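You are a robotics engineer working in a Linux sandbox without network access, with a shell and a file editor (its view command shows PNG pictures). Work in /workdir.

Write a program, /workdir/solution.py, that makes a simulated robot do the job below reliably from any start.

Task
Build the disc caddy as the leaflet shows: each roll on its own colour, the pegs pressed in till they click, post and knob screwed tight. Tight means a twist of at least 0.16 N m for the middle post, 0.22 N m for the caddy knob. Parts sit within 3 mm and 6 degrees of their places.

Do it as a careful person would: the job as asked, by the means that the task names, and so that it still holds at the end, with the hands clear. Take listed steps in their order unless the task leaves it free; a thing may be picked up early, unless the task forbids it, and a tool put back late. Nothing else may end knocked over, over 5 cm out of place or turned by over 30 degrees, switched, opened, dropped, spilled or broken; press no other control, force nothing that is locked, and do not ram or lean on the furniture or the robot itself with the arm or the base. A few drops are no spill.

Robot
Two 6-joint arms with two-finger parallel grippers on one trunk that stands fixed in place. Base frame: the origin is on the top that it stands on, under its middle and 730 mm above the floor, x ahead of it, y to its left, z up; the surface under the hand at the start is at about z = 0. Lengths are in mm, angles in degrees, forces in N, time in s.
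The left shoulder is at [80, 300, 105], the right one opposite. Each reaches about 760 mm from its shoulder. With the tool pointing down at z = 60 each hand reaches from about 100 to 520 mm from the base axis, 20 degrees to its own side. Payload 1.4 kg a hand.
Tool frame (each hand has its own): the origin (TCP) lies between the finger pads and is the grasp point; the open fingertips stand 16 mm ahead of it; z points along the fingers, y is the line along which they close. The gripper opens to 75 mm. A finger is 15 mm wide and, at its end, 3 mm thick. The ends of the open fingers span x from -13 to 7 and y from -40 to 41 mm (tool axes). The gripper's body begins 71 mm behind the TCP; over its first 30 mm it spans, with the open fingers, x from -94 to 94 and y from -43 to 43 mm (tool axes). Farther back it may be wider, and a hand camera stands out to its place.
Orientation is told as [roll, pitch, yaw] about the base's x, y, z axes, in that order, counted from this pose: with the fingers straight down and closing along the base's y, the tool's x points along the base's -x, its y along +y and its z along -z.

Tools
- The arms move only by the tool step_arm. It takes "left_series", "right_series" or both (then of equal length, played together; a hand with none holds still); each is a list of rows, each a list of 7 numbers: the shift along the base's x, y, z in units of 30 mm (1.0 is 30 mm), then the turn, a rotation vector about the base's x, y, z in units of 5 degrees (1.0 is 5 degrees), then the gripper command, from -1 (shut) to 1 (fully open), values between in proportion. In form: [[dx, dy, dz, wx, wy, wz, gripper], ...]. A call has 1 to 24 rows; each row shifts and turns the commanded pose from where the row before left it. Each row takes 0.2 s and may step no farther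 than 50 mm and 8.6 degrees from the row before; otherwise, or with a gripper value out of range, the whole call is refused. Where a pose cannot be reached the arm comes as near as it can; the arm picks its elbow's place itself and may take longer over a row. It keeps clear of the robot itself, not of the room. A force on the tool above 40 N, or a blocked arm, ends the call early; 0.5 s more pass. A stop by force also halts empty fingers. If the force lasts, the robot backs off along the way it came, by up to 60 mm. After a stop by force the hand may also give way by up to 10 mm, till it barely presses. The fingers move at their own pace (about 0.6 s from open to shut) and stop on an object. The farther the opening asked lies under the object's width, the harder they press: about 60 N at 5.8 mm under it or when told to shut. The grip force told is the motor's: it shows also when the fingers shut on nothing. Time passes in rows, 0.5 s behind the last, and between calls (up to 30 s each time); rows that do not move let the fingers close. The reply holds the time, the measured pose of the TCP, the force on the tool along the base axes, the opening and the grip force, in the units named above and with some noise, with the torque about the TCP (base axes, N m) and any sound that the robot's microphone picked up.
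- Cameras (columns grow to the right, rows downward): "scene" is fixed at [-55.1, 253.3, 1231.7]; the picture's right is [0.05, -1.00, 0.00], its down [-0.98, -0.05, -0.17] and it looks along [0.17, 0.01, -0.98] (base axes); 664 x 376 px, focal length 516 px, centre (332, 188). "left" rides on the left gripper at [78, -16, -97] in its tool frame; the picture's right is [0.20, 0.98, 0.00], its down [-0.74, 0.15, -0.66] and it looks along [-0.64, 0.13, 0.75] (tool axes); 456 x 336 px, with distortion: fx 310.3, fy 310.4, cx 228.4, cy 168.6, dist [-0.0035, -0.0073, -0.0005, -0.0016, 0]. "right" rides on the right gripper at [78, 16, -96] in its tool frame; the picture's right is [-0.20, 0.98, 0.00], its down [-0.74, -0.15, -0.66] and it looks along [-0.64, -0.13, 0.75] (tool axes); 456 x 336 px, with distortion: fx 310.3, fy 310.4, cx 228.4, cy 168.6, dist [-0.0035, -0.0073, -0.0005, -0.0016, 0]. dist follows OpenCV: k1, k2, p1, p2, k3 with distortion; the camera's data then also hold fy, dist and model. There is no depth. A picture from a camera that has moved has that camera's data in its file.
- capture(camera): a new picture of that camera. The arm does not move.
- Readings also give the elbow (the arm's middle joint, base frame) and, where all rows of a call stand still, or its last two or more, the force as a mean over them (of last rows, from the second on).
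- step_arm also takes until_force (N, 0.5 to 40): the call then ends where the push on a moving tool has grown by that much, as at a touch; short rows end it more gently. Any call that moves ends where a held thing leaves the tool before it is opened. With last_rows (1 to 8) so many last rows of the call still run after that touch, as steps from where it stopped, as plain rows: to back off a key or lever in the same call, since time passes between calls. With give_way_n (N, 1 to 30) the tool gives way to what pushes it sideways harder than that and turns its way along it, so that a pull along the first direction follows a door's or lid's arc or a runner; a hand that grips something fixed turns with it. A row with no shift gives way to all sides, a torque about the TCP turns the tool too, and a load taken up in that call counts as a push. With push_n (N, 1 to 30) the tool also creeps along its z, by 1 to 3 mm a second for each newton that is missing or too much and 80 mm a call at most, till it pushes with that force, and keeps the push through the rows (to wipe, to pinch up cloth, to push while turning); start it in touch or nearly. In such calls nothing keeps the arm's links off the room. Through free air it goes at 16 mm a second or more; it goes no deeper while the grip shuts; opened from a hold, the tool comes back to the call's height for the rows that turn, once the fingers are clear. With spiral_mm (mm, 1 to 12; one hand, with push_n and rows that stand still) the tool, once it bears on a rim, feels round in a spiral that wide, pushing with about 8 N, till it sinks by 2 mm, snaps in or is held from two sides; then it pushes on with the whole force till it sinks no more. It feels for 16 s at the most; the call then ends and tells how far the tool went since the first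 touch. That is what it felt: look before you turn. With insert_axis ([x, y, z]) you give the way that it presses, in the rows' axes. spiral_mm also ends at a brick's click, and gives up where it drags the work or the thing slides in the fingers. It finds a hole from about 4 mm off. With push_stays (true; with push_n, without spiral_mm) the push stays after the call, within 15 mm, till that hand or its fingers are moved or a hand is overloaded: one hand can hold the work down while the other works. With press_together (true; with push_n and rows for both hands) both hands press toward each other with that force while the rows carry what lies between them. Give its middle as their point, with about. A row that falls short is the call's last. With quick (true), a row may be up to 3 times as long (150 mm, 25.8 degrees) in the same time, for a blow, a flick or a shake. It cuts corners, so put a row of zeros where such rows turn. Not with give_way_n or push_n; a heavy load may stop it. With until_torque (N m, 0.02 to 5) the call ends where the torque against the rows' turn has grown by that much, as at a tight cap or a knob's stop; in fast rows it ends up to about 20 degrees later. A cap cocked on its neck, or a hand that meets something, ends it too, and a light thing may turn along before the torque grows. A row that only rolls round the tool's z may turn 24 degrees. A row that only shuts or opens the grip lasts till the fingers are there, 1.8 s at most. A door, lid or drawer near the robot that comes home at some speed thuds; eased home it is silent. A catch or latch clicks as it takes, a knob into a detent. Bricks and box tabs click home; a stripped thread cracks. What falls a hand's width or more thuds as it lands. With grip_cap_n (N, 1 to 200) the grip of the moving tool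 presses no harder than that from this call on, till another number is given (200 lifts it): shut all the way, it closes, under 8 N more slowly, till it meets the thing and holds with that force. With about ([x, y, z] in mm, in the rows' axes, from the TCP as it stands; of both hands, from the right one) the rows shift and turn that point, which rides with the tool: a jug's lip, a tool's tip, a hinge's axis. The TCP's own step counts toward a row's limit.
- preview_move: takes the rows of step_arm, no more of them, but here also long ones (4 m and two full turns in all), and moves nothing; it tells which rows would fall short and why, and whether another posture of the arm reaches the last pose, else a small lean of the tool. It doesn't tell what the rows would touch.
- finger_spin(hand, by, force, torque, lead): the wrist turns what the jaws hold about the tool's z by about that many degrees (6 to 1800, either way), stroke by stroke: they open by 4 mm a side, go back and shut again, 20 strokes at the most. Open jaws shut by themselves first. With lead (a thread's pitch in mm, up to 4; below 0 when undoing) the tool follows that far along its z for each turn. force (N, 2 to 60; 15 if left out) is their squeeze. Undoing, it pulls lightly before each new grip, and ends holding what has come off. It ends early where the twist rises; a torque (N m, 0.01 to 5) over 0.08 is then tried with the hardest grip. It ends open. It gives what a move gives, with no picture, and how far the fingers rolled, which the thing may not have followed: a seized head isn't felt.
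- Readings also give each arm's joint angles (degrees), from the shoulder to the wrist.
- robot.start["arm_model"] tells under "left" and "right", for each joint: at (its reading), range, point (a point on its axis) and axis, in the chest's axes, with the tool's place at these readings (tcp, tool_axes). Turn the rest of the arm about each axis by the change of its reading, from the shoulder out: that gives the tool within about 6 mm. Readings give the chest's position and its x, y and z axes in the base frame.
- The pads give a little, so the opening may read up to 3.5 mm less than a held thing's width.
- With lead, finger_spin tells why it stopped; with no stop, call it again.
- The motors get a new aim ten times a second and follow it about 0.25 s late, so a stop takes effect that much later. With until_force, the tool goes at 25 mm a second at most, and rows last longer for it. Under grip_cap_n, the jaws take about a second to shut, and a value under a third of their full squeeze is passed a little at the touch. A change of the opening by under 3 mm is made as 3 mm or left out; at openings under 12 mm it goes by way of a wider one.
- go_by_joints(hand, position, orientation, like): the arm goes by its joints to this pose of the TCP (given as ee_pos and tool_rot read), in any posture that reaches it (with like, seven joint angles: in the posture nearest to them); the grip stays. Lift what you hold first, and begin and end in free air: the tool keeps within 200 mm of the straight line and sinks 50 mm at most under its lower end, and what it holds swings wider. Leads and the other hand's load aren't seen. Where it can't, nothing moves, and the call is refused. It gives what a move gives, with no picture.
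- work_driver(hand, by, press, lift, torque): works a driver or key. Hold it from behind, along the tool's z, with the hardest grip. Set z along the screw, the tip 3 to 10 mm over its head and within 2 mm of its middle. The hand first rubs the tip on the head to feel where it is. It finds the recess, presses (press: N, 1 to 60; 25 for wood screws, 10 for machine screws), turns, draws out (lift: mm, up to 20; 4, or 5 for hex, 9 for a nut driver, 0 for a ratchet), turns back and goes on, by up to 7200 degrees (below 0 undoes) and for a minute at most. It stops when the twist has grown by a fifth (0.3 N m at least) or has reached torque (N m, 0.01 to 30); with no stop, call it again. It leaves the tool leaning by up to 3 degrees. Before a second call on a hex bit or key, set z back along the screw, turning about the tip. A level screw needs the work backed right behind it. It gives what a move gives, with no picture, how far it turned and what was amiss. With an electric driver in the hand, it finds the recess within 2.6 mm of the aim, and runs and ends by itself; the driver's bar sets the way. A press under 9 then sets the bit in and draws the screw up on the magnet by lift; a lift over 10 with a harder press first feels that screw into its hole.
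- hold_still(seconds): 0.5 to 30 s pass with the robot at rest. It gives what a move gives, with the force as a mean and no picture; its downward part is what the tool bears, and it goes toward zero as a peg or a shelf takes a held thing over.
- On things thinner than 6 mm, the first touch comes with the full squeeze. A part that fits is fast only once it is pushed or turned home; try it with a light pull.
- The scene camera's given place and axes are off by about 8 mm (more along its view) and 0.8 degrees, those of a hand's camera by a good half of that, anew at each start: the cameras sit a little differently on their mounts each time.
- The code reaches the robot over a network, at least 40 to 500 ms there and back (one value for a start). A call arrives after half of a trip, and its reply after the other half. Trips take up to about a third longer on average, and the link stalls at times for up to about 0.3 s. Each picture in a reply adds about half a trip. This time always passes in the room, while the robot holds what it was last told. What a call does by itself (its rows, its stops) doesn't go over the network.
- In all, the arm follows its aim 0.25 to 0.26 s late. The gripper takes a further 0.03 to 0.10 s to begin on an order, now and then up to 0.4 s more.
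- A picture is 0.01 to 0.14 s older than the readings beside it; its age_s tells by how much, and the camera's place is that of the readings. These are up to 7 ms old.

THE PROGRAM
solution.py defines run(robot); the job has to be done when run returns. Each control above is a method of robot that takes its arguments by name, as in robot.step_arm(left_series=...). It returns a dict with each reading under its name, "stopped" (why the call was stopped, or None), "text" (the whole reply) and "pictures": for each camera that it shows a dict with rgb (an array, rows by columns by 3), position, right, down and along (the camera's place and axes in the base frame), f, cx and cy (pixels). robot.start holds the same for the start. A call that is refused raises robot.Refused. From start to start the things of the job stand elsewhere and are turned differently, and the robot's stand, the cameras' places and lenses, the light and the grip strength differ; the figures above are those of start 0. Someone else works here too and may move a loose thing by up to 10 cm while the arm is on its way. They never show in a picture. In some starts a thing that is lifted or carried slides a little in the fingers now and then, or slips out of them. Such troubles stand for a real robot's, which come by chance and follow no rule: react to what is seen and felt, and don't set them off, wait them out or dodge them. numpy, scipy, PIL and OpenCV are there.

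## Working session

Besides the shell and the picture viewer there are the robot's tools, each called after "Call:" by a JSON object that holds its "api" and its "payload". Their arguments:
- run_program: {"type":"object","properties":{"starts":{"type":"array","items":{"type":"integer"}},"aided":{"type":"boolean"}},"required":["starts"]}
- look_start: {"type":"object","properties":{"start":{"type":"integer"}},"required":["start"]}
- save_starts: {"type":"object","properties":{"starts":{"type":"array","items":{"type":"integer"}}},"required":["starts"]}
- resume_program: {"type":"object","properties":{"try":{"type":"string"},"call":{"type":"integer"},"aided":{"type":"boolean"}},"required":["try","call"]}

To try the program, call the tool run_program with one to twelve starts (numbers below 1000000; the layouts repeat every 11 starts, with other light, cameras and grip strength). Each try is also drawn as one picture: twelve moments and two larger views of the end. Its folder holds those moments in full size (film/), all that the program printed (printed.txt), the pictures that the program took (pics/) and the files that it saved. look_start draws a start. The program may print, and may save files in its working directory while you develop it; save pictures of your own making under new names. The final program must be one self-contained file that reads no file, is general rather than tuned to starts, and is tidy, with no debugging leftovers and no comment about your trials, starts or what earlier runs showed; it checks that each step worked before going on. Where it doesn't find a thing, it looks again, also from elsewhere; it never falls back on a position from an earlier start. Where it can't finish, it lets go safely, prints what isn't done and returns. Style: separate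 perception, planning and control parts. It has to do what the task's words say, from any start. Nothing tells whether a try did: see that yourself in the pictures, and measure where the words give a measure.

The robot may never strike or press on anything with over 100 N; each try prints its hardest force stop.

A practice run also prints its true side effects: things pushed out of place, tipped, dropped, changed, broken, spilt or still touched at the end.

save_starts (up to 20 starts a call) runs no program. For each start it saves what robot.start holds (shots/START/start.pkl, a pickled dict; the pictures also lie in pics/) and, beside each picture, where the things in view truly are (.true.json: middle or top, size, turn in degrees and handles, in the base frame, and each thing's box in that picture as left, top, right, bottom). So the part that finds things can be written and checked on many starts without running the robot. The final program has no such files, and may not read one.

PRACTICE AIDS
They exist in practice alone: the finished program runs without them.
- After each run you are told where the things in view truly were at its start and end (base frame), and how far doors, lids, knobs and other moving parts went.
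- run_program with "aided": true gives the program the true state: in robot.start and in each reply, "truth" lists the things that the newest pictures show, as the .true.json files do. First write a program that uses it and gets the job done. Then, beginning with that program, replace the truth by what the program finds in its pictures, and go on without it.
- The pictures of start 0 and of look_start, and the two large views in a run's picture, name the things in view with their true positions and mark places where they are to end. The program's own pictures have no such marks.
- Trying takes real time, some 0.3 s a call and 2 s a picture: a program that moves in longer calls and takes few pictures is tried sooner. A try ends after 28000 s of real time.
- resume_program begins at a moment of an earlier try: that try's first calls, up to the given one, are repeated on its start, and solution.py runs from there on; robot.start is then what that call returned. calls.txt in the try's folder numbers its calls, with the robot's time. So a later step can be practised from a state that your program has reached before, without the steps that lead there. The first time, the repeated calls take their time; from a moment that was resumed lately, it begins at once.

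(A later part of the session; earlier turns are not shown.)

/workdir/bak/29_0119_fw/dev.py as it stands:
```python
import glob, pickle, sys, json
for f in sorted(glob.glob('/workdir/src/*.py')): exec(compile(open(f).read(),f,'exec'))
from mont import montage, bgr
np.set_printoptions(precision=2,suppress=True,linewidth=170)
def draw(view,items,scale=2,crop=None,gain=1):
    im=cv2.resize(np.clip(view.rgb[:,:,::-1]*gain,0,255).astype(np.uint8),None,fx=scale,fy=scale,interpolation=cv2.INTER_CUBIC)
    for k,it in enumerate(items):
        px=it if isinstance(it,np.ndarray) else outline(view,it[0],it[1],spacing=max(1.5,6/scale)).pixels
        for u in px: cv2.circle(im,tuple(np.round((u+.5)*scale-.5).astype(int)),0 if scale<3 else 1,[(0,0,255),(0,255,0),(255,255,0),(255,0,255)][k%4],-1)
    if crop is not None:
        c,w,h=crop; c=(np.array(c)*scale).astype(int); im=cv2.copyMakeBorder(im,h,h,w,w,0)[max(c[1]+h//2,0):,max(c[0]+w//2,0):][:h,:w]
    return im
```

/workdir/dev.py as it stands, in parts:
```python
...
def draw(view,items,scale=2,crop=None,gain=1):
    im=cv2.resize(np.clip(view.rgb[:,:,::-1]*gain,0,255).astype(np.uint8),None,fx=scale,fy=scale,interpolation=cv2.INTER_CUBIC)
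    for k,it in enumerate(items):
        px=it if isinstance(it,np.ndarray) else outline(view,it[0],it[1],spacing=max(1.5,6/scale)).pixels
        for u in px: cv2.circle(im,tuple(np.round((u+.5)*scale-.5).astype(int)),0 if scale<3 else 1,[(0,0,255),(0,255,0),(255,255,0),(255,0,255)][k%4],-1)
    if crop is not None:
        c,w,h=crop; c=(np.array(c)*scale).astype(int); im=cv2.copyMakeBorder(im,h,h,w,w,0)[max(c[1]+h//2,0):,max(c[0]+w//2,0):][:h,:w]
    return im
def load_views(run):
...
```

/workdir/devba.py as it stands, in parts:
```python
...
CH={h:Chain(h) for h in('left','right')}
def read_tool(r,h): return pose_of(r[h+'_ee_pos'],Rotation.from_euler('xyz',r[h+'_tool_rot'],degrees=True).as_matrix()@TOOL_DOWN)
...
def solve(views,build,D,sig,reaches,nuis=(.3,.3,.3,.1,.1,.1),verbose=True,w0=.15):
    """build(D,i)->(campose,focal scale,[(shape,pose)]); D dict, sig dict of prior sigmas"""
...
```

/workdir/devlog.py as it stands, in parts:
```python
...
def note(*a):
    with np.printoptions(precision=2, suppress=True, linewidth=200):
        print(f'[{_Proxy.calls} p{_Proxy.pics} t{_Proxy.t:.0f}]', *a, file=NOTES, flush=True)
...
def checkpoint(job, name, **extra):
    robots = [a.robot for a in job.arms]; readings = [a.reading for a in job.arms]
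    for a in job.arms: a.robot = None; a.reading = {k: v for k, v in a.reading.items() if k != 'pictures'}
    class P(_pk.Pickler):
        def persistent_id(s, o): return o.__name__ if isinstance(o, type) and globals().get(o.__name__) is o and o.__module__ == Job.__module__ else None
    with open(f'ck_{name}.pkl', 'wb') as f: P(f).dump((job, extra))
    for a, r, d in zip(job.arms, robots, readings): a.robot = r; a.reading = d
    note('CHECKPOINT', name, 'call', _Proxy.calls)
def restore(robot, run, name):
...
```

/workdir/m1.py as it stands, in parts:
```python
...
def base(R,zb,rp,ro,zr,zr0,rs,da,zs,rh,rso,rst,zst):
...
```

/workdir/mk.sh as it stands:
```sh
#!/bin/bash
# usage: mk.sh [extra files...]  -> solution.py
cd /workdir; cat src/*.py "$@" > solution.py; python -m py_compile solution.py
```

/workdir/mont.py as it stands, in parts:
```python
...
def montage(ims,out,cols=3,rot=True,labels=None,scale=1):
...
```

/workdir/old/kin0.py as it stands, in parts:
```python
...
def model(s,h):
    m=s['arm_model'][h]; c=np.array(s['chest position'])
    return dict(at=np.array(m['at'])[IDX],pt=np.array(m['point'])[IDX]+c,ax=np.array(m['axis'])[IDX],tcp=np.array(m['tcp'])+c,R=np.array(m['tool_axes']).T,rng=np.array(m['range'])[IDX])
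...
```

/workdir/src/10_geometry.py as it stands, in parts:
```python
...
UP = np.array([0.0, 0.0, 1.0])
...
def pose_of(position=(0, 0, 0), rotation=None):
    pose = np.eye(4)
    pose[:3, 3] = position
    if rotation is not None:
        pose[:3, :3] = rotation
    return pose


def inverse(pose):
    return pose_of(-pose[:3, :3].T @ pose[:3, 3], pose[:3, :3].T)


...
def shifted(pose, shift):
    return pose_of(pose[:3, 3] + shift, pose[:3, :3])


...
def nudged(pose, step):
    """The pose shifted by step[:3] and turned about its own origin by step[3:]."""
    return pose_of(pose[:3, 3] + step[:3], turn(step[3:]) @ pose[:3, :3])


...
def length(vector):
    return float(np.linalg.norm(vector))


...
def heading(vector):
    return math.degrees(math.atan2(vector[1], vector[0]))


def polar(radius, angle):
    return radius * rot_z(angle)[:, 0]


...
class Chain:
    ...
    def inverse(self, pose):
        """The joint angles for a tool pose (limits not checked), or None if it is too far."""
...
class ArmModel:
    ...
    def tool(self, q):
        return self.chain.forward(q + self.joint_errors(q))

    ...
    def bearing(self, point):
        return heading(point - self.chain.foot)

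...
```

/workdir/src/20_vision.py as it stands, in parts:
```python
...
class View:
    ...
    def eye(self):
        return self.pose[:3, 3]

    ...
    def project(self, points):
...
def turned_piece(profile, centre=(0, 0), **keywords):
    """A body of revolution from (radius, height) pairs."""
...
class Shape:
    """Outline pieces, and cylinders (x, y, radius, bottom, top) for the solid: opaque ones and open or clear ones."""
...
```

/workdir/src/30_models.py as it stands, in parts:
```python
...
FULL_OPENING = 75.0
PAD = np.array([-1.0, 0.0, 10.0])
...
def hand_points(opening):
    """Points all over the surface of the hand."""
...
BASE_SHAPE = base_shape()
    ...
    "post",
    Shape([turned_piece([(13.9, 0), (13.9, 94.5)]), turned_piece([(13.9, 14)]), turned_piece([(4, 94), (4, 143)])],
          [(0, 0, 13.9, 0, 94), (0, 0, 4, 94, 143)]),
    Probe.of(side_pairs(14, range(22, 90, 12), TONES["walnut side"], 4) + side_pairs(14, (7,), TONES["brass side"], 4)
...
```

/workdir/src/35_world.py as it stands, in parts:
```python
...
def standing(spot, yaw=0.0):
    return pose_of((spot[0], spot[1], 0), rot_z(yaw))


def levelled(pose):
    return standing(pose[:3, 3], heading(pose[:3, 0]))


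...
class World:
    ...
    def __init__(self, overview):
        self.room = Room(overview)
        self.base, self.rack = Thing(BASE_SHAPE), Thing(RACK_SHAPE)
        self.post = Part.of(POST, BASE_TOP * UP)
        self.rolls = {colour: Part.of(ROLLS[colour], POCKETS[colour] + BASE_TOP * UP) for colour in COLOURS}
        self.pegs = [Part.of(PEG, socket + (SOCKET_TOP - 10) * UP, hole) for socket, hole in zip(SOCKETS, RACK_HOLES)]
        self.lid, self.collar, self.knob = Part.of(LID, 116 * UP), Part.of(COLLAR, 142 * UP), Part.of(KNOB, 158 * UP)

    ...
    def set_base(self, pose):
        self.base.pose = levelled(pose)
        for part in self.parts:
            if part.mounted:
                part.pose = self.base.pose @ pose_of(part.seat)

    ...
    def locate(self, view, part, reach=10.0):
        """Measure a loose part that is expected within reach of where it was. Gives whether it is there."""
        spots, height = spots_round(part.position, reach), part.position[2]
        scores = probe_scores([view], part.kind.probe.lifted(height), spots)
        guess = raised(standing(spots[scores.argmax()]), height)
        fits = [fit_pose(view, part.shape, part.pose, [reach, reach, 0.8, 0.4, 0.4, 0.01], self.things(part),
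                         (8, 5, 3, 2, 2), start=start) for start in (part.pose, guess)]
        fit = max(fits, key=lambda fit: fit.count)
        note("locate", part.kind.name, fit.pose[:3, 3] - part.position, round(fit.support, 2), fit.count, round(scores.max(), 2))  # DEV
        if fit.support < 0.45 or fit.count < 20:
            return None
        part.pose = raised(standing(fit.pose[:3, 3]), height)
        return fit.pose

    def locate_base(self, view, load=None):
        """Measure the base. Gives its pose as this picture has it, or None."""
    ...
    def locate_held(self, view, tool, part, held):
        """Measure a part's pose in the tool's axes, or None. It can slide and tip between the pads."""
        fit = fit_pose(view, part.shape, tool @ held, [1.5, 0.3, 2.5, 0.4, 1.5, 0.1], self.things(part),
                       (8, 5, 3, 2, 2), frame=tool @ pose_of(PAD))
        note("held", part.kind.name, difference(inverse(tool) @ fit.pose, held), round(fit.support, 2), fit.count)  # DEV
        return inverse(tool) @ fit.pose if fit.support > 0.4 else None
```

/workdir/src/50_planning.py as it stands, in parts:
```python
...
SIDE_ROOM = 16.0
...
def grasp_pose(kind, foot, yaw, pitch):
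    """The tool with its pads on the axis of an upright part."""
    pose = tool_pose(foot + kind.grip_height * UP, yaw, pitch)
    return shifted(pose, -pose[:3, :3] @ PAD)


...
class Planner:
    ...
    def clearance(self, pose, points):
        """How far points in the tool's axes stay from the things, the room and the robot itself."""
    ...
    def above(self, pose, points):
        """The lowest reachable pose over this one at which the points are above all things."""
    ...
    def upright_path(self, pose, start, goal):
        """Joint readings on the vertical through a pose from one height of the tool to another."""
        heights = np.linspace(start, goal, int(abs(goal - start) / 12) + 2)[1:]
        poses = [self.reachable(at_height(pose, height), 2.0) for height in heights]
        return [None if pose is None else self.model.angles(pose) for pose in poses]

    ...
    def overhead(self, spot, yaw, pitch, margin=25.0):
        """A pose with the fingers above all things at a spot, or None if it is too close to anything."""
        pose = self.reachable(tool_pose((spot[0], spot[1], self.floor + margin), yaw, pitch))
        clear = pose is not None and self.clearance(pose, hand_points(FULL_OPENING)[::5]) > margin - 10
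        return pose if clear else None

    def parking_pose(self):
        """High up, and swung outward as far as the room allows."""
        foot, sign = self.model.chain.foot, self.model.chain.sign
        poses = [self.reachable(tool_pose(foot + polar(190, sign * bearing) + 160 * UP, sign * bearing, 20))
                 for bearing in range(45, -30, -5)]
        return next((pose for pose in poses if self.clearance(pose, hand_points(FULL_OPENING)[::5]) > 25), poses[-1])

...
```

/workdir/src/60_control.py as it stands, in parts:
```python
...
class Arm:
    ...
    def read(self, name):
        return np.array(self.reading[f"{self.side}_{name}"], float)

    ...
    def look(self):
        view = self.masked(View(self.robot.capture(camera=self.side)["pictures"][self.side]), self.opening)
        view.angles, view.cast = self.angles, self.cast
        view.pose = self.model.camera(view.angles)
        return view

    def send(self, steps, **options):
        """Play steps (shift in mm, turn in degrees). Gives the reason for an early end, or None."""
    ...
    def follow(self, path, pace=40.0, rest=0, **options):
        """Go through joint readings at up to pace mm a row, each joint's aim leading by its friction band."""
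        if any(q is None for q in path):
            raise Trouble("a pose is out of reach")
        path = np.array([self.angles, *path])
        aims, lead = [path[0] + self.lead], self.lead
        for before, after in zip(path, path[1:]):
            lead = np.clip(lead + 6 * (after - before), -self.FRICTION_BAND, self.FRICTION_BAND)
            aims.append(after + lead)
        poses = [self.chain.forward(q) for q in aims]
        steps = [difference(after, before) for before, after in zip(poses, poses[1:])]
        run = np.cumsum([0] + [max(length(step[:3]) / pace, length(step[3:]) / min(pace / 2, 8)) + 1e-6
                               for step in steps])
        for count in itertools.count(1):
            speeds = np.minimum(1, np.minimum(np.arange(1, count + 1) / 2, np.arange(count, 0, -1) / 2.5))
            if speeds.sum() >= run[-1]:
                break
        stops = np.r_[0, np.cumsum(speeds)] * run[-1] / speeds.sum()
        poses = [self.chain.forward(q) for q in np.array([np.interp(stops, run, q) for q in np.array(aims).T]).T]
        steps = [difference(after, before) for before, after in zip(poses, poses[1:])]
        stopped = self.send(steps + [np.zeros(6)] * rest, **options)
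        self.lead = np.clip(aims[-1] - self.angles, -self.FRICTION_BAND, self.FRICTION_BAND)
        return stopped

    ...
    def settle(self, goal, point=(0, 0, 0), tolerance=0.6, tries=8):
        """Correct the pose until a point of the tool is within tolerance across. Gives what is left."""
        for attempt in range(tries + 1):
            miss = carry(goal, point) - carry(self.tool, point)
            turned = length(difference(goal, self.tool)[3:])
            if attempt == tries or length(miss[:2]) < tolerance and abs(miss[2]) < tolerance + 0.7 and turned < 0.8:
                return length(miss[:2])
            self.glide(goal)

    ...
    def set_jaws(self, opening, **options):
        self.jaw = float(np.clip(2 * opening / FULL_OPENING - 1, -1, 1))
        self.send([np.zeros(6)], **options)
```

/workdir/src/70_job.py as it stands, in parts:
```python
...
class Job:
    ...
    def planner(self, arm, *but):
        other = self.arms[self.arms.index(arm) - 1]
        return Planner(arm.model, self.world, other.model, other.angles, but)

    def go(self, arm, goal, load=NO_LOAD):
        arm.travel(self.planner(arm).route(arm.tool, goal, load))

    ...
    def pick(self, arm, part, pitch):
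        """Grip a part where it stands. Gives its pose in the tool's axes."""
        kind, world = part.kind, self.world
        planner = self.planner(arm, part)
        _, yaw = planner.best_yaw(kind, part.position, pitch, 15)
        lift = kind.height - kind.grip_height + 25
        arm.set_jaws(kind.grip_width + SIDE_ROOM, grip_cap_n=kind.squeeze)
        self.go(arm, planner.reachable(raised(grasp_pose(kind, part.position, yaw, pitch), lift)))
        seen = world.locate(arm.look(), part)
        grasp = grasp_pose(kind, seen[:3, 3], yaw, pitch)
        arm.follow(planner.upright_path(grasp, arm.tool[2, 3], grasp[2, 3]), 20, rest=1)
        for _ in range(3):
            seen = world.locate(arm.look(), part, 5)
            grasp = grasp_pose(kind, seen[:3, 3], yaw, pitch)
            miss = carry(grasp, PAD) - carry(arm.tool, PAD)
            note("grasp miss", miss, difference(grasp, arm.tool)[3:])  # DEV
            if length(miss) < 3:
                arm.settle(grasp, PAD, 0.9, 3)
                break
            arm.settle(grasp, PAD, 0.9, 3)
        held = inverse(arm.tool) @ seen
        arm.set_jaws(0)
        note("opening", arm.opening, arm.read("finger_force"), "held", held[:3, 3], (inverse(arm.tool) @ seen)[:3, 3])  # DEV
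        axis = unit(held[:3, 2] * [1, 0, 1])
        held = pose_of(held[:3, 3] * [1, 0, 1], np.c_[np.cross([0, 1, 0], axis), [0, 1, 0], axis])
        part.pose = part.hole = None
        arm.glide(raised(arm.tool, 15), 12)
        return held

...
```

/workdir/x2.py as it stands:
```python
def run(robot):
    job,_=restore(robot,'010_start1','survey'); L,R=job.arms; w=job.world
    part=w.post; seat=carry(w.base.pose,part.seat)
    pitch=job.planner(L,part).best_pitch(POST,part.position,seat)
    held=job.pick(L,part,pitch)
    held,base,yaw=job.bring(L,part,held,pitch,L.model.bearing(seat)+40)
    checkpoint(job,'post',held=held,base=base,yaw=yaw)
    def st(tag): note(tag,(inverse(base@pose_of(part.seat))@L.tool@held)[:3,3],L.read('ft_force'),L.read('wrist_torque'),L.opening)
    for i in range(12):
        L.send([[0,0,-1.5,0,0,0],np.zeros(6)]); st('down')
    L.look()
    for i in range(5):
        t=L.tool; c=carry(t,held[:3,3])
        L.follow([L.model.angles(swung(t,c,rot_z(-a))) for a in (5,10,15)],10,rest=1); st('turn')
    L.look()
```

View /workdir/tmp/a.png

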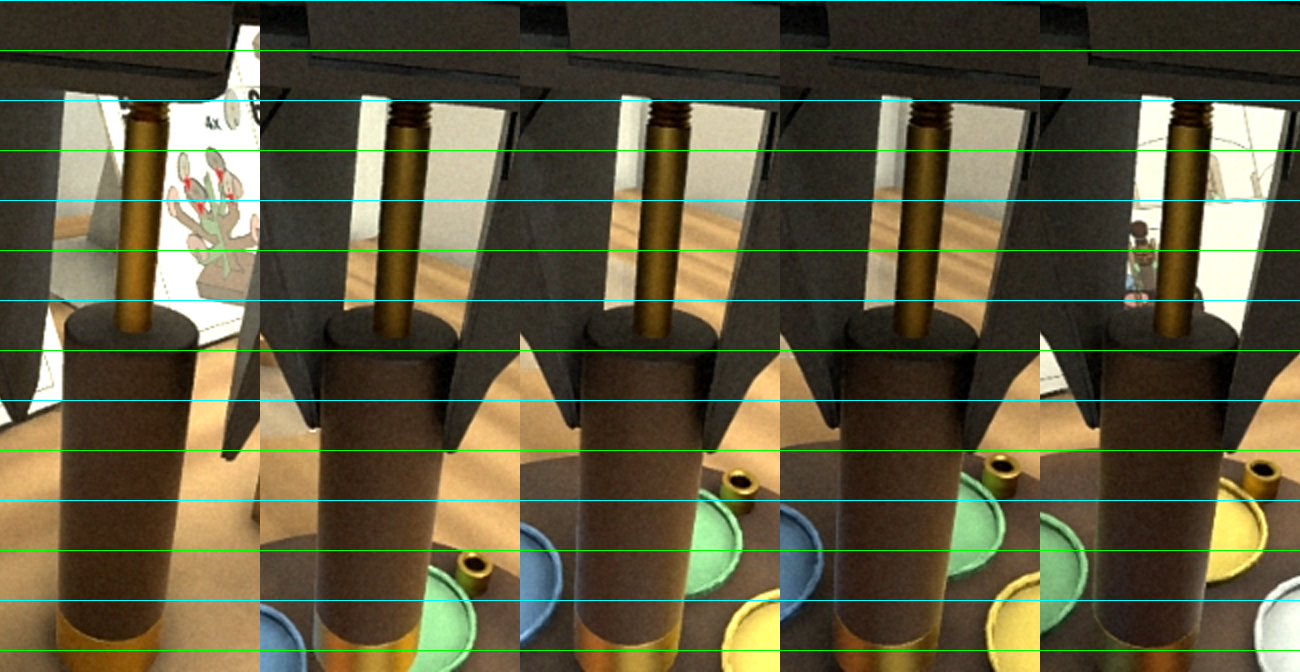

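```bash
cd /workdir && python - <<'E'
s=open('src/30_models.py').read()
s=s.replace("turned_piece([(13.9, 0), (13.9, 94.5)]), turned_piece([(13.9, 14)]), turned_piece([(4, 94), (4, 143)])]","turned_piece([(14, 0), (14, 90.3)]), turned_piece([(14, 14)]), turned_piece([(4, 90), (4, 144)])]")
s=s.replace("[(0, 0, 13.9, 0, 94), (0, 0, 4, 94, 143)]","[(0, 0, 14, 0, 90), (0, 0, 4, 90, 144)]")
open('src/30_models.py','w').write(s)
s=open('src/35_world.py').read()
s=s.replace("116 * UP","112 * UP").replace("142 * UP","138 * UP").replace("158 * UP","154 * UP")
open('src/35_world.py','w').write(s)
E
cat > t21.py <<'E'
exec(open('/workdir/devba.py').read())
def series(runs,h='left'):
    ch=CH[h]; cmd=None; out=[]
    for run,upto in runs:
        start,LOG=pickle.load(open(f'runs/{run}/log.pkl','rb'))
        if cmd is None: cmd=read_tool(start,h); q0=ch.inverse(cmd); out.append((0,q0,q0,None))
        for e in LOG:
            if e['kind']=='step_arm' and e['n']<=upto and h+'_series' in e['args']:
                for r in e['args'][h+'_series']: cmd=nudged(cmd,np.array(r[:6])*[30,30,30,5,5,5])
                out.append((e['n'],ch.inverse(cmd),ch.inverse(read_tool(e['r'],h)),e))
    return out
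if __name__=='__main__':
    S=series([('010_start1',50),('011_start1',30)])
    for a,b in zip(S[-26:],S[-25:]): print(f'{b[0]:3d}',len(b[3]['args']['left_series']),'dc',b[1]-a[1],'dq',b[2]-a[2],'e',b[1]-b[2])
E
python t21.py | sed 's/  */ /g'
```

```text
 1 1 dc [0. 0. 0. 0. 0. 0.] dq [-0.27 0.3 -0.23 0.02 0.06 -0.56] e [-0.32 0.32 -0.39 -0.19 -0.35 -0.3 ]
 2 18 dc [ 17.14 61.47 -69.46 -11.24 -14.93 -100.17] dq [ 16.64 61.16 -68.89 -11.55 -15.32 -100.24] e [ 0.18 0.64 -0.95 0.12 0.03 -0.23]
 4 7 dc [ -0.5 0.8 18.52 -13.85 0.45 -0.16] dq [ -0.21 1.3 18.11 -13.89 0.38 -0.3 ] e [-0.11 0.13 -0.54 0.16 0.11 -0.08]
 6 1 dc [ 0.12 -2.81 4.35 -1.71 -0.49 0.58] dq [-0.05 -2.29 3.48 -1.2 -0.34 0.14] e [ 0.06 -0.39 0.34 -0.35 -0.04 0.36]
 7 1 dc [ 0.3 -0.49 0.8 -0.33 0.48 -0.15] dq [ 0.31 -0.52 0.78 -0.24 0.4 0. ] e [ 0.06 -0.36 0.36 -0.44 0.04 0.2 ]
 8 1 dc [-0.44 0.22 0.03 -0.1 -0.48 -0.18] dq [-0.21 -0.02 0.57 -0.45 -0.1 -0. ] e [-0.18 -0.11 -0.18 -0.09 -0.34 0.02]
 10 1 dc [ 0.45 0.46 -0.4 0.38 -0.08 0.42] dq [ 0.21 -0.09 0.17 -0.1 -0.18 0.28] e [ 0.07 0.43 -0.76 0.38 -0.23 0.16]
 11 1 dc [-0.39 0.17 -0.57 0.27 0.48 -0.6 ] dq [-0.23 0.08 -0.65 0.27 0.12 -0.22] e [-0.09 0.52 -0.68 0.38 0.13 -0.22]
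 12 1 dc [ 0.44 0.08 0.56 -0.02 -0.1 -0. ] dq [ 0.2 -0.05 0.36 -0.11 -0.04 -0.09] e [ 0.15 0.65 -0.48 0.47 0.07 -0.14]
 13 1 dc [0. 0. 0. 0. 0. 0.] dq [-0.02 -0.01 0.05 -0.05 -0.05 -0.11] e [ 0.17 0.65 -0.53 0.52 0.11 -0.03]
 14 3 dc [-0. 0.37 -4.31 3.67 0. -0. ] dq [-0. 1.42 -4.9 4.68 0.07 0.01] e [ 0.17 -0.4 0.05 -0.49 0.04 -0.04]
 15 7 dc [ 0.02 -4.69 -23.69 13.81 0.05 0.04] dq [ -0.09 -4.47 -22.62 13.59 -0.09 -0.15] e [ 0.28 -0.62 -1.02 -0.27 0.18 0.15]
 16 20 dc [-36.57 -56.56 60.63 10.32 18.93 45.3 ] dq [-36.01 -56.91 59.42 10.53 18.89 45.03] e [-0.29 -0.27 0.2 -0.49 0.22 0.43]
 17 5 dc [ -1.75 0.62 18.13 -11.93 -2.02 -1.24] dq [ -2.1 0.6 18.24 -11.77 -1.68 -0.94] e [ 0.06 -0.25 0.09 -0.66 -0.12 0.13]
 19 5 dc [-1.05 0.54 7.73 -6.94 -1.95 -0.96] dq [-1.18 0.55 7.72 -7.23 -2.11 -1.03] e [ 0.19 -0.26 0.1 -0.36 0.04 0.2 ]
 21 1 dc [ 0.57 -0.31 0.65 -0.43 0.52 0.7 ] dq [ 0.4 -0.35 0.7 -0.44 0.19 0.45] e [ 0.36 -0.22 0.05 -0.35 0.37 0.45]
 22 1 dc [ 0.16 0.66 -0.57 0.56 -0. -0.61] dq [ 0.27 0.56 -0.26 0.54 0.12 -0.2 ] e [ 0.24 -0.12 -0.25 -0.33 0.25 0.04]
 23 1 dc [-0.44 -0.66 0.57 -0.56 -0.48 -0.09] dq [-0.24 -0.54 0.26 -0.48 -0.18 -0.04] e [ 0.05 -0.24 0.05 -0.41 -0.05 -0.02]
 24 1 dc [ 0.43 0.66 -0.57 0.56 0.48 -0.07] dq [ 0.46 0.5 -0.26 0.47 0.14 -0.15] e [ 0.02 -0.08 -0.26 -0.31 0.29 0.05]
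 25 1 dc [-0.43 -0.66 0.57 -0.56 -0.47 0.58] dq [-0.21 -0.33 -0.03 -0.17 -0.1 0.33] e [-0.2 -0.41 0.34 -0.71 -0.08 0.31]
 26 1 dc [-0.12 -0.07 0.17 -0.08 0.23 -0.57] dq [-0.31 -0.14 0.48 -0.37 -0.03 -0.11] e [-0.01 -0.33 0.03 -0.42 0.18 -0.16]
 27 2 dc [ 0. -0.02 0.35 -0.33 0. 0. ] dq [ 0.01 -0.08 0.17 -0.11 -0.02 -0.09] e [-0.02 -0.27 0.22 -0.65 0.2 -0.07]
 28 2 dc [ 0. -0.02 0.35 -0.33 0. 0. ] dq [-0.05 -0.02 0.47 -0.43 0.01 0.05] e [ 0.03 -0.26 0.1 -0.55 0.19 -0.12]
 29 2 dc [ 0. -0.02 0.35 -0.34 0. 0. ] dq [-0.05 0.05 0.24 -0.3 -0.01 -0.05] e [ 0.08 -0.33 0.21 -0.58 0.2 -0.07]
 30 2 dc [ 0. -0.01 0.35 -0.34 0. 0. ] dq [-0.05 -0.02 0.37 -0.35 0.01 0.05] e [ 0.13 -0.32 0.19 -0.57 0.19 -0.12]
```

```bash
cd /workdir && python - <<'E'
s=open('src/60_control.py').read()
s=s.replace("lead + 6 * (after - before)","lead + 0.7 * (after - before)")
s=s.replace("            if attempt == tries or","            note('  settle', miss, round(turned, 2))  # DEV\n            if attempt == tries or")
open('src/60_control.py','w').write(s)
s=open('src/50_planning.py').read()
s=s.replace('''    def parking_pose(self):''','''    def viewing_pose(self, lens, grasp, foot, height):
        """A pose above all things and behind a grasp, from which the camera sees the whole part."""
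        view, backward = copy.copy(lens), polar(1, heading(grasp[:3, 1]) + 90)
        for distance in range(0, 200, 15):
            pose = self.above(shifted(grasp, distance * backward), hand_points(FULL_OPENING)[::7])
            if pose is not None and self.clearance(pose, hand_points(FULL_OPENING)[::5]) > 8:
                view.pose = pose @ self.model.mount
                rows = view.project(foot + np.outer([0, height], UP))[:, 1]
                if rows.min() > 45:
                    return pose
        return self.above(grasp, hand_points(FULL_OPENING)[::7])

    def parking_pose(self):''')
open('src/50_planning.py','w').write(s)
s=open('src/70_job.py').read()
a=s.index("        lift = kind.height"); b=s.index("        for _ in range(3):")
s=s[:a]+'''        arm.set_jaws(kind.grip_width + SIDE_ROOM, grip_cap_n=kind.squeeze)
        self.go(arm, planner.viewing_pose(arm.lens, grasp_pose(kind, part.position, yaw, pitch), part.position, kind.height))
        seen = world.locate(arm.look(), part, 14)
        self.go(arm, grasp_pose(kind, seen[:3, 3], yaw, pitch))
'''+s[b:]
s=s.replace("""            if length(miss) < 3:
                arm.settle(grasp, PAD, 0.9, 3)
                break
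            arm.settle(grasp, PAD, 0.9, 3)
""","""            arm.settle(grasp, PAD, 0.9, 3)
            if length(miss) < 3:
                break
""")
open('src/70_job.py','w').write(s)
s=open('src/35_world.py').read()
s=s.replace("[1.5, 0.3, 2.5, 0.4, 1.5, 0.1]","[1.0, 0.3, 2.0, 0.3, 0.5, 0.1]").replace("[reach, reach, 0.8, 0.4, 0.4, 0.01]","[reach, reach, 1.2, 0.3, 0.3, 0.01]")
open('src/35_world.py','w').write(s)
E
./mk.sh x2.py devlog.py
```

```text
(no output)
```

Call:
{"api": "resume_program", "payload": {"try": "010_start1", "call": 50}}

```text
start 1: the program ran to its end; ended at 128 s after 40 calls; force stops 0; side effects: caddy post is still touched; picture: runs/012_start1/film.png
truly, at the start (base frame, mm): caddy base middle [271.0, 271.0, 18.0], turned -95.0 degrees; disc roll middle [274.0, -3.0, 24.0], turned 86.0 degrees; disc roll middle [100.0, 146.0, 24.0], turned 88.0 degrees; disc roll middle [259.0, 116.0, 24.0], turned 91.0 degrees; disc roll middle [122.0, 42.0, 24.0], turned 100.0 degrees; disc roll middle [364.0, 59.0, 24.0], turned 64.0 degrees; caddy lid middle [434.0, 539.0, 13.0], turned 82.0 degrees; brass collar middle [376.0, -11.0, 8.0], turned 64.0 degrees; guide peg middle [171.0, 600.0, 48.0], turned 96.0 degrees; guide peg middle [175.0, 561.0, 48.0], turned 96.0 degrees; guide peg middle [179.0, 521.0, 48.0], turned 96.0 degrees; guide peg middle [183.0, 481.0, 48.0], turned 96.0 degrees; guide peg middle [187.0, 441.0, 48.0], turned 96.0 degrees; guide peg middle [219.0, 605.0, 48.0], turned 96.0 degrees; guide peg middle [223.0, 565.0, 48.0], turned 96.0 degrees; guide peg middle [227.0, 526.0, 48.0], turned 96.0 degrees
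truly, at the end (base frame, mm): caddy base middle [270.0, 271.0, 18.0], turned -95.0 degrees; disc roll middle [274.0, -3.0, 24.0], turned 86.0 degrees; disc roll middle [100.0, 146.0, 24.0], turned 88.0 degrees; disc roll middle [259.0, 116.0, 24.0], turned 91.0 degrees; disc roll middle [122.0, 42.0, 24.0], turned 100.0 degrees; disc roll middle [364.0, 59.0, 24.0], turned 64.0 degrees; caddy lid middle [434.0, 539.0, 13.0], turned 82.0 degrees; brass collar middle [376.0, -11.0, 8.0], turned 64.0 degrees; guide peg middle [171.0, 600.0, 48.0], turned 96.0 degrees; guide peg middle [175.0, 561.0, 48.0], turned 96.0 degrees; guide peg middle [179.0, 521.0, 48.0], turned 96.0 degrees; guide peg middle [183.0, 481.0, 48.0], turned 96.0 degrees; guide peg middle [187.0, 441.0, 48.0], turned 96.0 degrees; guide peg middle [219.0, 605.0, 48.0], turned 96.0 degrees; guide peg middle [223.0, 565.0, 48.0], turned 96.0 degrees; guide peg middle [227.0, 526.0, 48.0], turned 96.0 degrees
```

```bash
cd /workdir && cut -c1-220 runs/012_start1/notes.txt
```

```text
[0 p0 t0] pitch merits post [-1.   -1.   -1.   38.   37.25]
[3 p1 t83] locate post [-3.48  1.7   0.47] 0.91 122 0.64
[6 p2 t87] locate post [0.25 3.5  0.83] 0.93 225 0.59
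[6 p2 t87] grasp miss [-0.85  4.32  3.36] [-0.1   0.05  0.06]
[6 p2 t87]   settle [-0.85  4.32  3.36] 0.12
[7 p2 t88]   settle [-2.01  0.41 -0.23] 0.27
[8 p2 t89]   settle [ 0.27  0.51 -0.08] 0.17
[9 p3 t89] locate post [-1.68 -0.62  0.29] 0.9 226 0.58
[9 p3 t89] grasp miss [-1.42 -0.11 -0.62] [-0.05 -0.15  0.05]
[9 p3 t89]   settle [-1.42 -0.11 -0.62] 0.17
[10 p3 t90]   settle [ 0.49 -0.82  0.25] 0.13
[11 p3 t91]   settle [ 0.5  -0.71  0.76] 0.16
[12 p3 t92] opening 27.0 50.1 held [28.65  0.05 79.16] [29.1  -0.13 79.5 ]
[17 p4 t102] held post [ 0.43 -0.59 -0.04  0.66  0.1  -0.03] 0.84 178
[17 p4 t102] base [ 0.62 -0.38  0.05  0.15 -0.22  0.14] 0.8 183
[17 p4 t102] align miss [  0.32  -0.55 -39.91] [ 0.51  0.11 -0.5 ]
[19 p5 t104] held post [ 0.11  0.04 -0.08  0.01  0.26 -0.  ] 0.88 186
[19 p5 t104] base [-0.17 -0.42 -0.34  0.16 -0.33 -0.24] 0.79 319
[19 p5 t104] align miss [ 0.33  0.73 -3.02] [ 0.32 -0.24  0.17]
[19 p5 t104]   settle [ 0.33  0.73 -3.02] 0.43
[20 p5 t105]   settle [ 0.54  0.77 -0.53] 0.4
[21 p5 t106]   settle [-0.11  0.4   0.08] 0.27
[21 p5 t106] settled 0.4197733667706534 [-0.12 -0.4  16.92  1.  ]
[21 p5 t106] CHECKPOINT post call 21
[22 p5 t107] down [-0.37 -0.62 15.72] [ 2.2  0.9 -0.8] [-0.01  0.03 -0.04] 27.0
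[23 p5 t108] down [-0.7  -0.55 14.62] [1.4 1.2 0.7] [-0.04  0.05 -0.07] 27.0
[24 p5 t109] down [ 0.14 -1.08 14.14] [-0.6 -0.3  0.9] [-0.01  0.07 -0.01] 27.0
[25 p5 t110] down [ 0.32 -0.51 13.35] [1.2 0.1 0.8] [-0.02  0.08 -0.05] 27.0
[26 p5 t111] down [ 0.54 -0.57 10.56] [ 0.8  1.  -0.3] [ 0.02  0.06 -0.03] 27.0
[27 p5 t112] down [ 0.52 -0.44  9.76] [0.9 0.2 0. ] [-0.02  0.06 -0.04] 27.0
[28 p5 t113] down [ 0.97 -0.52  7.18] [ 0.7  0.3 -0.9] [0.01 0.04 0.01] 27.0
[29 p5 t114] down [3.08 0.49 6.14] [1.  0.  0.3] [-0.2  -0.12 -0.01] 27.0
[30 p5 t115] down [2.96 0.32 6.15] [ 0.9 -0.6  1.2] [-0.03  0.14  0.02] 27.0
[31 p5 t116] down [3.2  0.54 6.05] [ 0.8 -0.6  3.1] [-0.08  0.1   0.  ] 27.0
[32 p5 t117] down [3.33 0.15 6.09] [-0.1 -0.1  3.7] [-0.01  0.21  0.01] 27.0
[33 p5 t118] down [3.9  0.1  6.04] [-0.1 -0.8  4.1] [0.1  0.15 0.01] 26.8
[35 p6 t120] turn [ 4.38 -1.32  5.97] [-0.9 -0.2  5.7] [-0.05  0.21  0.04] 26.8
[36 p6 t122] turn [ 3.82 -2.24  6.2 ] [-2.2 -2.5  3.1] [ 0.26 -0.15  0.08] 26.8
[37 p6 t124] turn [ 2.91 -3.34  6.04] [-2.  -2.1  4.3] [0.25 0.09 0.  ] 26.8
[38 p6 t126] turn [ 1.88 -3.77  5.88] [-4.1 -3.   2.5] [ 0.39 -0.5   0.05] 26.8
[39 p6 t128] turn [ 0.19 -3.73  5.83] [-3.3 -3.3  2.7] [ 0.4  -0.16  0.03] 27.0
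[40 p7 t128] real 43.55247902870178 cpu 1.630282497
```

```bash
cd /workdir && cat > x3.py <<'E'
def run(robot):
    job,x=restore(robot,'012_start1','post'); L,R=job.arms; w=job.world; part=w.post
    L.send([[0,0,10,0,0,0]]*1); L.set_jaws(60); part.mounted=True; w.set_base(w.base.pose)
    L.follow(job.planner(L).upright_path(L.tool,L.tool[2,3],215),20); L.set_jaws(75)
    c=w.base.position
    for yaw,d,p in ((-70,130,10),(-20,110,20),(40,120,15),(80,150,20)):
        pose=job.planner(L).overhead(c-polar(d,yaw),yaw,p)
        if pose is None: note('none'); continue
        job.go(L,pose); v=L.look(); w.locate_base(v)
    checkpoint(job,'on')
    part.mounted=False; part.pose=w.base.pose@pose_of((0,0,28))
    held=job.pick2(L,part)
    for i in range(12):
        r=robot.finger_spin(hand='left',by=360,force=30,torque=0.3,lead=1.25); L.reading=r
        note('spin',L.tool[:3,3],L.read('ft_force'),L.read('wrist_torque'),L.opening); w.locate(L.look(),part,3)
        if i==4: break
def pick2(self,arm,part):
    kind=part.kind; yaw=arm.model.bearing(part.position)
    arm.set_jaws(44); g=grasp_pose(kind,part.position,yaw,0); self.go(arm,g); arm.settle(g,PAD)
    self.world.locate(arm.look(),part,3)
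Job.pick2=pick2
E
./mk.sh x3.py devlog.py; tail -3 runs/012_start1/calls.txt
```

```text
88 126.0 s step_arm
89 127.8 s step_arm
90 128.0 s capture
```

Call:
{"api": "resume_program", "payload": {"try": "012_start1", "call": 90}}

```text
start 1: the program ran to its end; ended at 341 s after 29 calls; force stops 0; side effects: caddy post is still touched; picture: runs/013_start1/film.png
truly, at the start (base frame, mm): caddy base middle [271.0, 271.0, 18.0], turned -95.0 degrees; disc roll middle [274.0, -3.0, 24.0], turned 86.0 degrees; disc roll middle [100.0, 146.0, 24.0], turned 88.0 degrees; disc roll middle [259.0, 116.0, 24.0], turned 91.0 degrees; disc roll middle [122.0, 42.0, 24.0], turned 100.0 degrees; disc roll middle [364.0, 59.0, 24.0], turned 64.0 degrees; caddy lid middle [434.0, 539.0, 13.0], turned 82.0 degrees; brass collar middle [376.0, -11.0, 8.0], turned 64.0 degrees; guide peg middle [171.0, 600.0, 48.0], turned 96.0 degrees; guide peg middle [175.0, 561.0, 48.0], turned 96.0 degrees; guide peg middle [179.0, 521.0, 48.0], turned 96.0 degrees; guide peg middle [183.0, 481.0, 48.0], turned 96.0 degrees; guide peg middle [187.0, 441.0, 48.0], turned 96.0 degrees; guide peg middle [219.0, 605.0, 48.0], turned 96.0 degrees; guide peg middle [223.0, 565.0, 48.0], turned 96.0 degrees; guide peg middle [227.0, 526.0, 48.0], turned 96.0 degrees
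truly, at the end (base frame, mm): caddy base middle [270.0, 271.0, 18.0], turned -95.0 degrees; disc roll middle [274.0, -3.0, 24.0], turned 86.0 degrees; disc roll middle [100.0, 146.0, 24.0], turned 88.0 degrees; disc roll middle [259.0, 116.0, 24.0], turned 91.0 degrees; disc roll middle [122.0, 42.0, 24.0], turned 100.0 degrees; disc roll middle [364.0, 59.0, 24.0], turned 64.0 degrees; caddy lid middle [434.0, 539.0, 13.0], turned 82.0 degrees; brass collar middle [376.0, -11.0, 8.0], turned 64.0 degrees; guide peg middle [171.0, 600.0, 48.0], turned 96.0 degrees; guide peg middle [175.0, 561.0, 48.0], turned 96.0 degrees; guide peg middle [179.0, 521.0, 48.0], turned 96.0 degrees; guide peg middle [183.0, 481.0, 48.0], turned 96.0 degrees; guide peg middle [219.0, 605.0, 48.0], turned 96.0 degrees; guide peg middle [223.0, 565.0, 48.0], turned 96.0 degrees; guide peg middle [227.0, 526.0, 48.0], turned 96.0 degrees; guide peg middle [231.0, 486.0, 48.0], turned 96.0 degrees
```

```bash
cd /workdir && cut -c1-330 runs/013_start1/notes.txt
```

```text
[7 p1 t136] base [-0.08  1.38  0.49  0.17 -0.04  0.38] 0.83 387
[10 p2 t140] base [ 0.31 -1.68  0.41 -0.02 -0.19 -0.37] 0.76 174
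[13 p3 t144] base [ 1.33 -1.42  1.54 -0.23 -0.47 -0.25] 0.81 414
[13 p3 t144] none
[13 p3 t144] CHECKPOINT on call 13
[17 p3 t151]   settle [ 0.74 -0.22 -1.02] 0.18
[18 p3 t152]   settle [0.14 0.13 0.57] 0.26
[19 p4 t152] locate post [-4.61  1.75  0.13] 0.91 220 0.23
[20 p4 t209]   ! finger_spin the arm has no room for the strokes ['fingers rolled: 112.0', 'strokes: 4', 'stopped: the arm has no room for the strokes']
[20 p4 t209] spin [271.57 277.23 122.16] [ 0.1  0.5 -1. ] [-0.01 -0.01  0.  ] 75.0
[21 p5 t209] locate post [-0.75  2.54 -0.45] 0.89 188 0.26
[22 p5 t272]   ! finger_spin None ['fingers rolled: 3.0', 'strokes: 3']
[22 p5 t272] spin [271.53 272.76 103.47] [ 1.5 -0.1  0.7] [-0.04  0.    0.01] 75.0
[23 p6 t272] locate post [ 0.14 -1.25 -0.32] 0.93 226 0.33
[24 p6 t335]   ! finger_spin None ['fingers rolled: 3.0', 'strokes: 3']
[24 p6 t335] spin [265.96 264.83 114.34] [-2.1  1.9 -1. ] [ 0.04 -0.01  0.06] 74.8
[25 p7 t335] locate post [-0.24  0.05 -0.55] 0.9 205 0.28
[26 p7 t338]   ! finger_spin the grip shut on nothing ['fingers rolled: 0.0', 'strokes: 0', 'stopped: the grip shut on nothing']
[26 p7 t338] spin [256.55 261.99 112.89] [-3.   0.5 -3.1] [ 0.08 -0.06  0.01] 3.6
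[27 p8 t338] locate post [-0.05  1.23 -0.36] 0.93 164 0.22
[28 p8 t340]   ! finger_spin the jaws are shut, and hold nothing ['fingers rolled: 0.0', 'strokes: 0', 'stopped: the jaws are shut, and hold nothing']
[28 p8 t340] spin [256.65 261.58 112.89] [ 0.5 -0.5 -0.5] [0.01 0.05 0.01] 0.0
[29 p9 t340] locate post [ 0.29 -0.44 -0.4 ] 0.92 167 0.23
[29 p9 t340] real 122.2641384601593 cpu 1.274706495
```

```bash
cd /workdir && cat > t22.py <<'E'
exec(open('/workdir/devba.py').read())
_,LOG,V=load_views('013_start1')
F={e['pic']:e for e in LOG if e['kind']=='fit' and e['name']=='base'}
ids=[1,2,3,4]; views=[V[i] for i in ids]; poses=[inverse(F[min(i,3)]['pose'] if i<4 else levelled(F[3]['pose']))@V[i].pose for i in ids]
def shape(D): return Shape([turned_piece([(D['r'],D['foot']),(D['r'],D['top'])]),turned_piece([(D['r'],D['top'])]),turned_piece([(D['r'],D['fer'])]),turned_piece([(4,D['top']),(4,D['rod']-.6),(3.4,D['rod'])])],[(0,0,D['r'],D['foot'],D['top']),(0,0,4,D['top'],D['rod'])])
B=Shape([BASE_SHAPE.pieces[0]]+BASE_SHAPE.pieces[2:],BASE_SHAPE.cylinders)
D=solve(views,lambda D,i:(poses[i],1,[(shape(D),standing((D['x'],D['y']))),(B,np.eye(4))]),dict(x=0,y=0,r=14,foot=31,top=121,fer=45,rod=175),dict(x=2,y=2,r=.3,foot=5,top=5,fer=5,rod=5),(12,10,8,6,4,3,2,2),nuis=(2,2,2,.5,.5,.5))
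print(solve.N)
montage([draw(v,[(shape(D),standing((D['x'],D['y']))),(B,np.eye(4))],2,crop=(v.project(np.array([0,0,90])),380,660),gain=1.6) for v in views],'tmp/a.png',cols=4)
E
python t22.py
```

```text
x=-0.20(0.10) y=0.10(0.09) r=13.77(0.03) foot=43.46(0.29) top=119.13(0.13) fer=43.51(0.29) rod=178.45(0.29) | med 0.155 nuis [1.04 1.05 0.19 0.17 0.12 0.09]
[[-0.05 -0.02  0.16  0.02 -0.01 -0.  ]
 [-0.09  0.07  0.16  0.01  0.01  0.02]
 [ 0.14 -0.34  0.12  0.06  0.04  0.02]
 [ 2.4  -2.5  -0.29 -0.35 -0.26 -0.2 ]]
```

View /workdir/tmp/a.png

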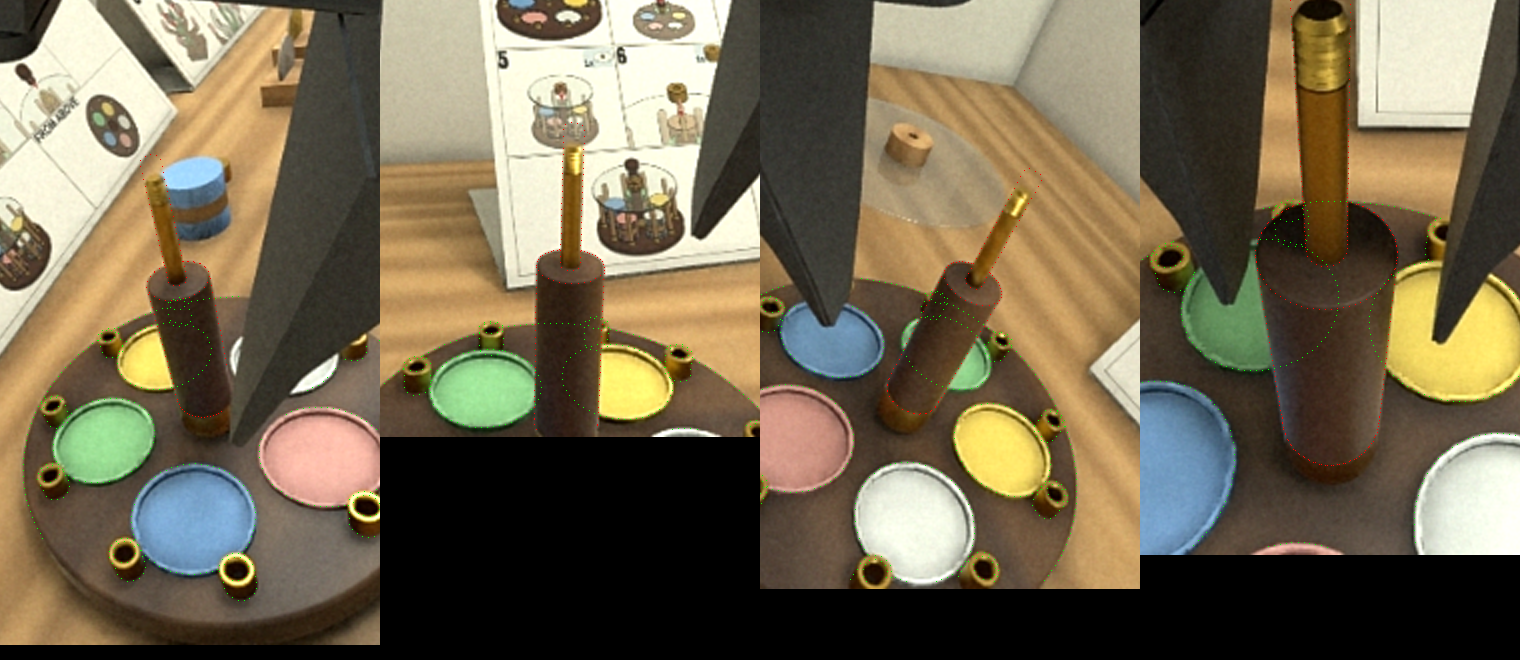

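```bash
cd /workdir && sed -i 's/foot=31,top=121,fer=45,rod=175/foot=27,top=119,fer=43.5,rod=171/; s/(12,10,8,6,4,3,2,2)/(5,4,3,2,2)/; s/^ids=\[1,2,3,4\]/ids=[1,2,3,4]/' t22.py && sed -i 's/^D=solve/poses[3]=nudged(poses[3],np.array([2.4,-2.5,-.3,-.35,-.26,-.2]))\nD=solve/; s/(4,D\[.rod.\]-.6),(3.4,D\[.rod.\])/(4,D["rod"]-1.5),(2.8,D["rod"])/' t22.py && sed -i 's/380,660),gain=1.6/200,660),gain=1.8/' t22.py && python t22.py
```

```text
x=-0.15(0.10) y=0.05(0.08) r=13.77(0.03) foot=28.09(0.32) top=119.09(0.13) fer=43.38(0.30) rod=170.37(0.12) | med 0.152 nuis [0.09 0.21 0.07 0.03 0.01 0.01]
[[ 0.02 -0.02  0.17  0.02  0.   -0.  ]
 [-0.1   0.08  0.21  0.01  0.02  0.02]
 [ 0.15 -0.47  0.11  0.08  0.04  0.03]
 [-0.   -0.05  0.01  0.01  0.    0.  ]]
```

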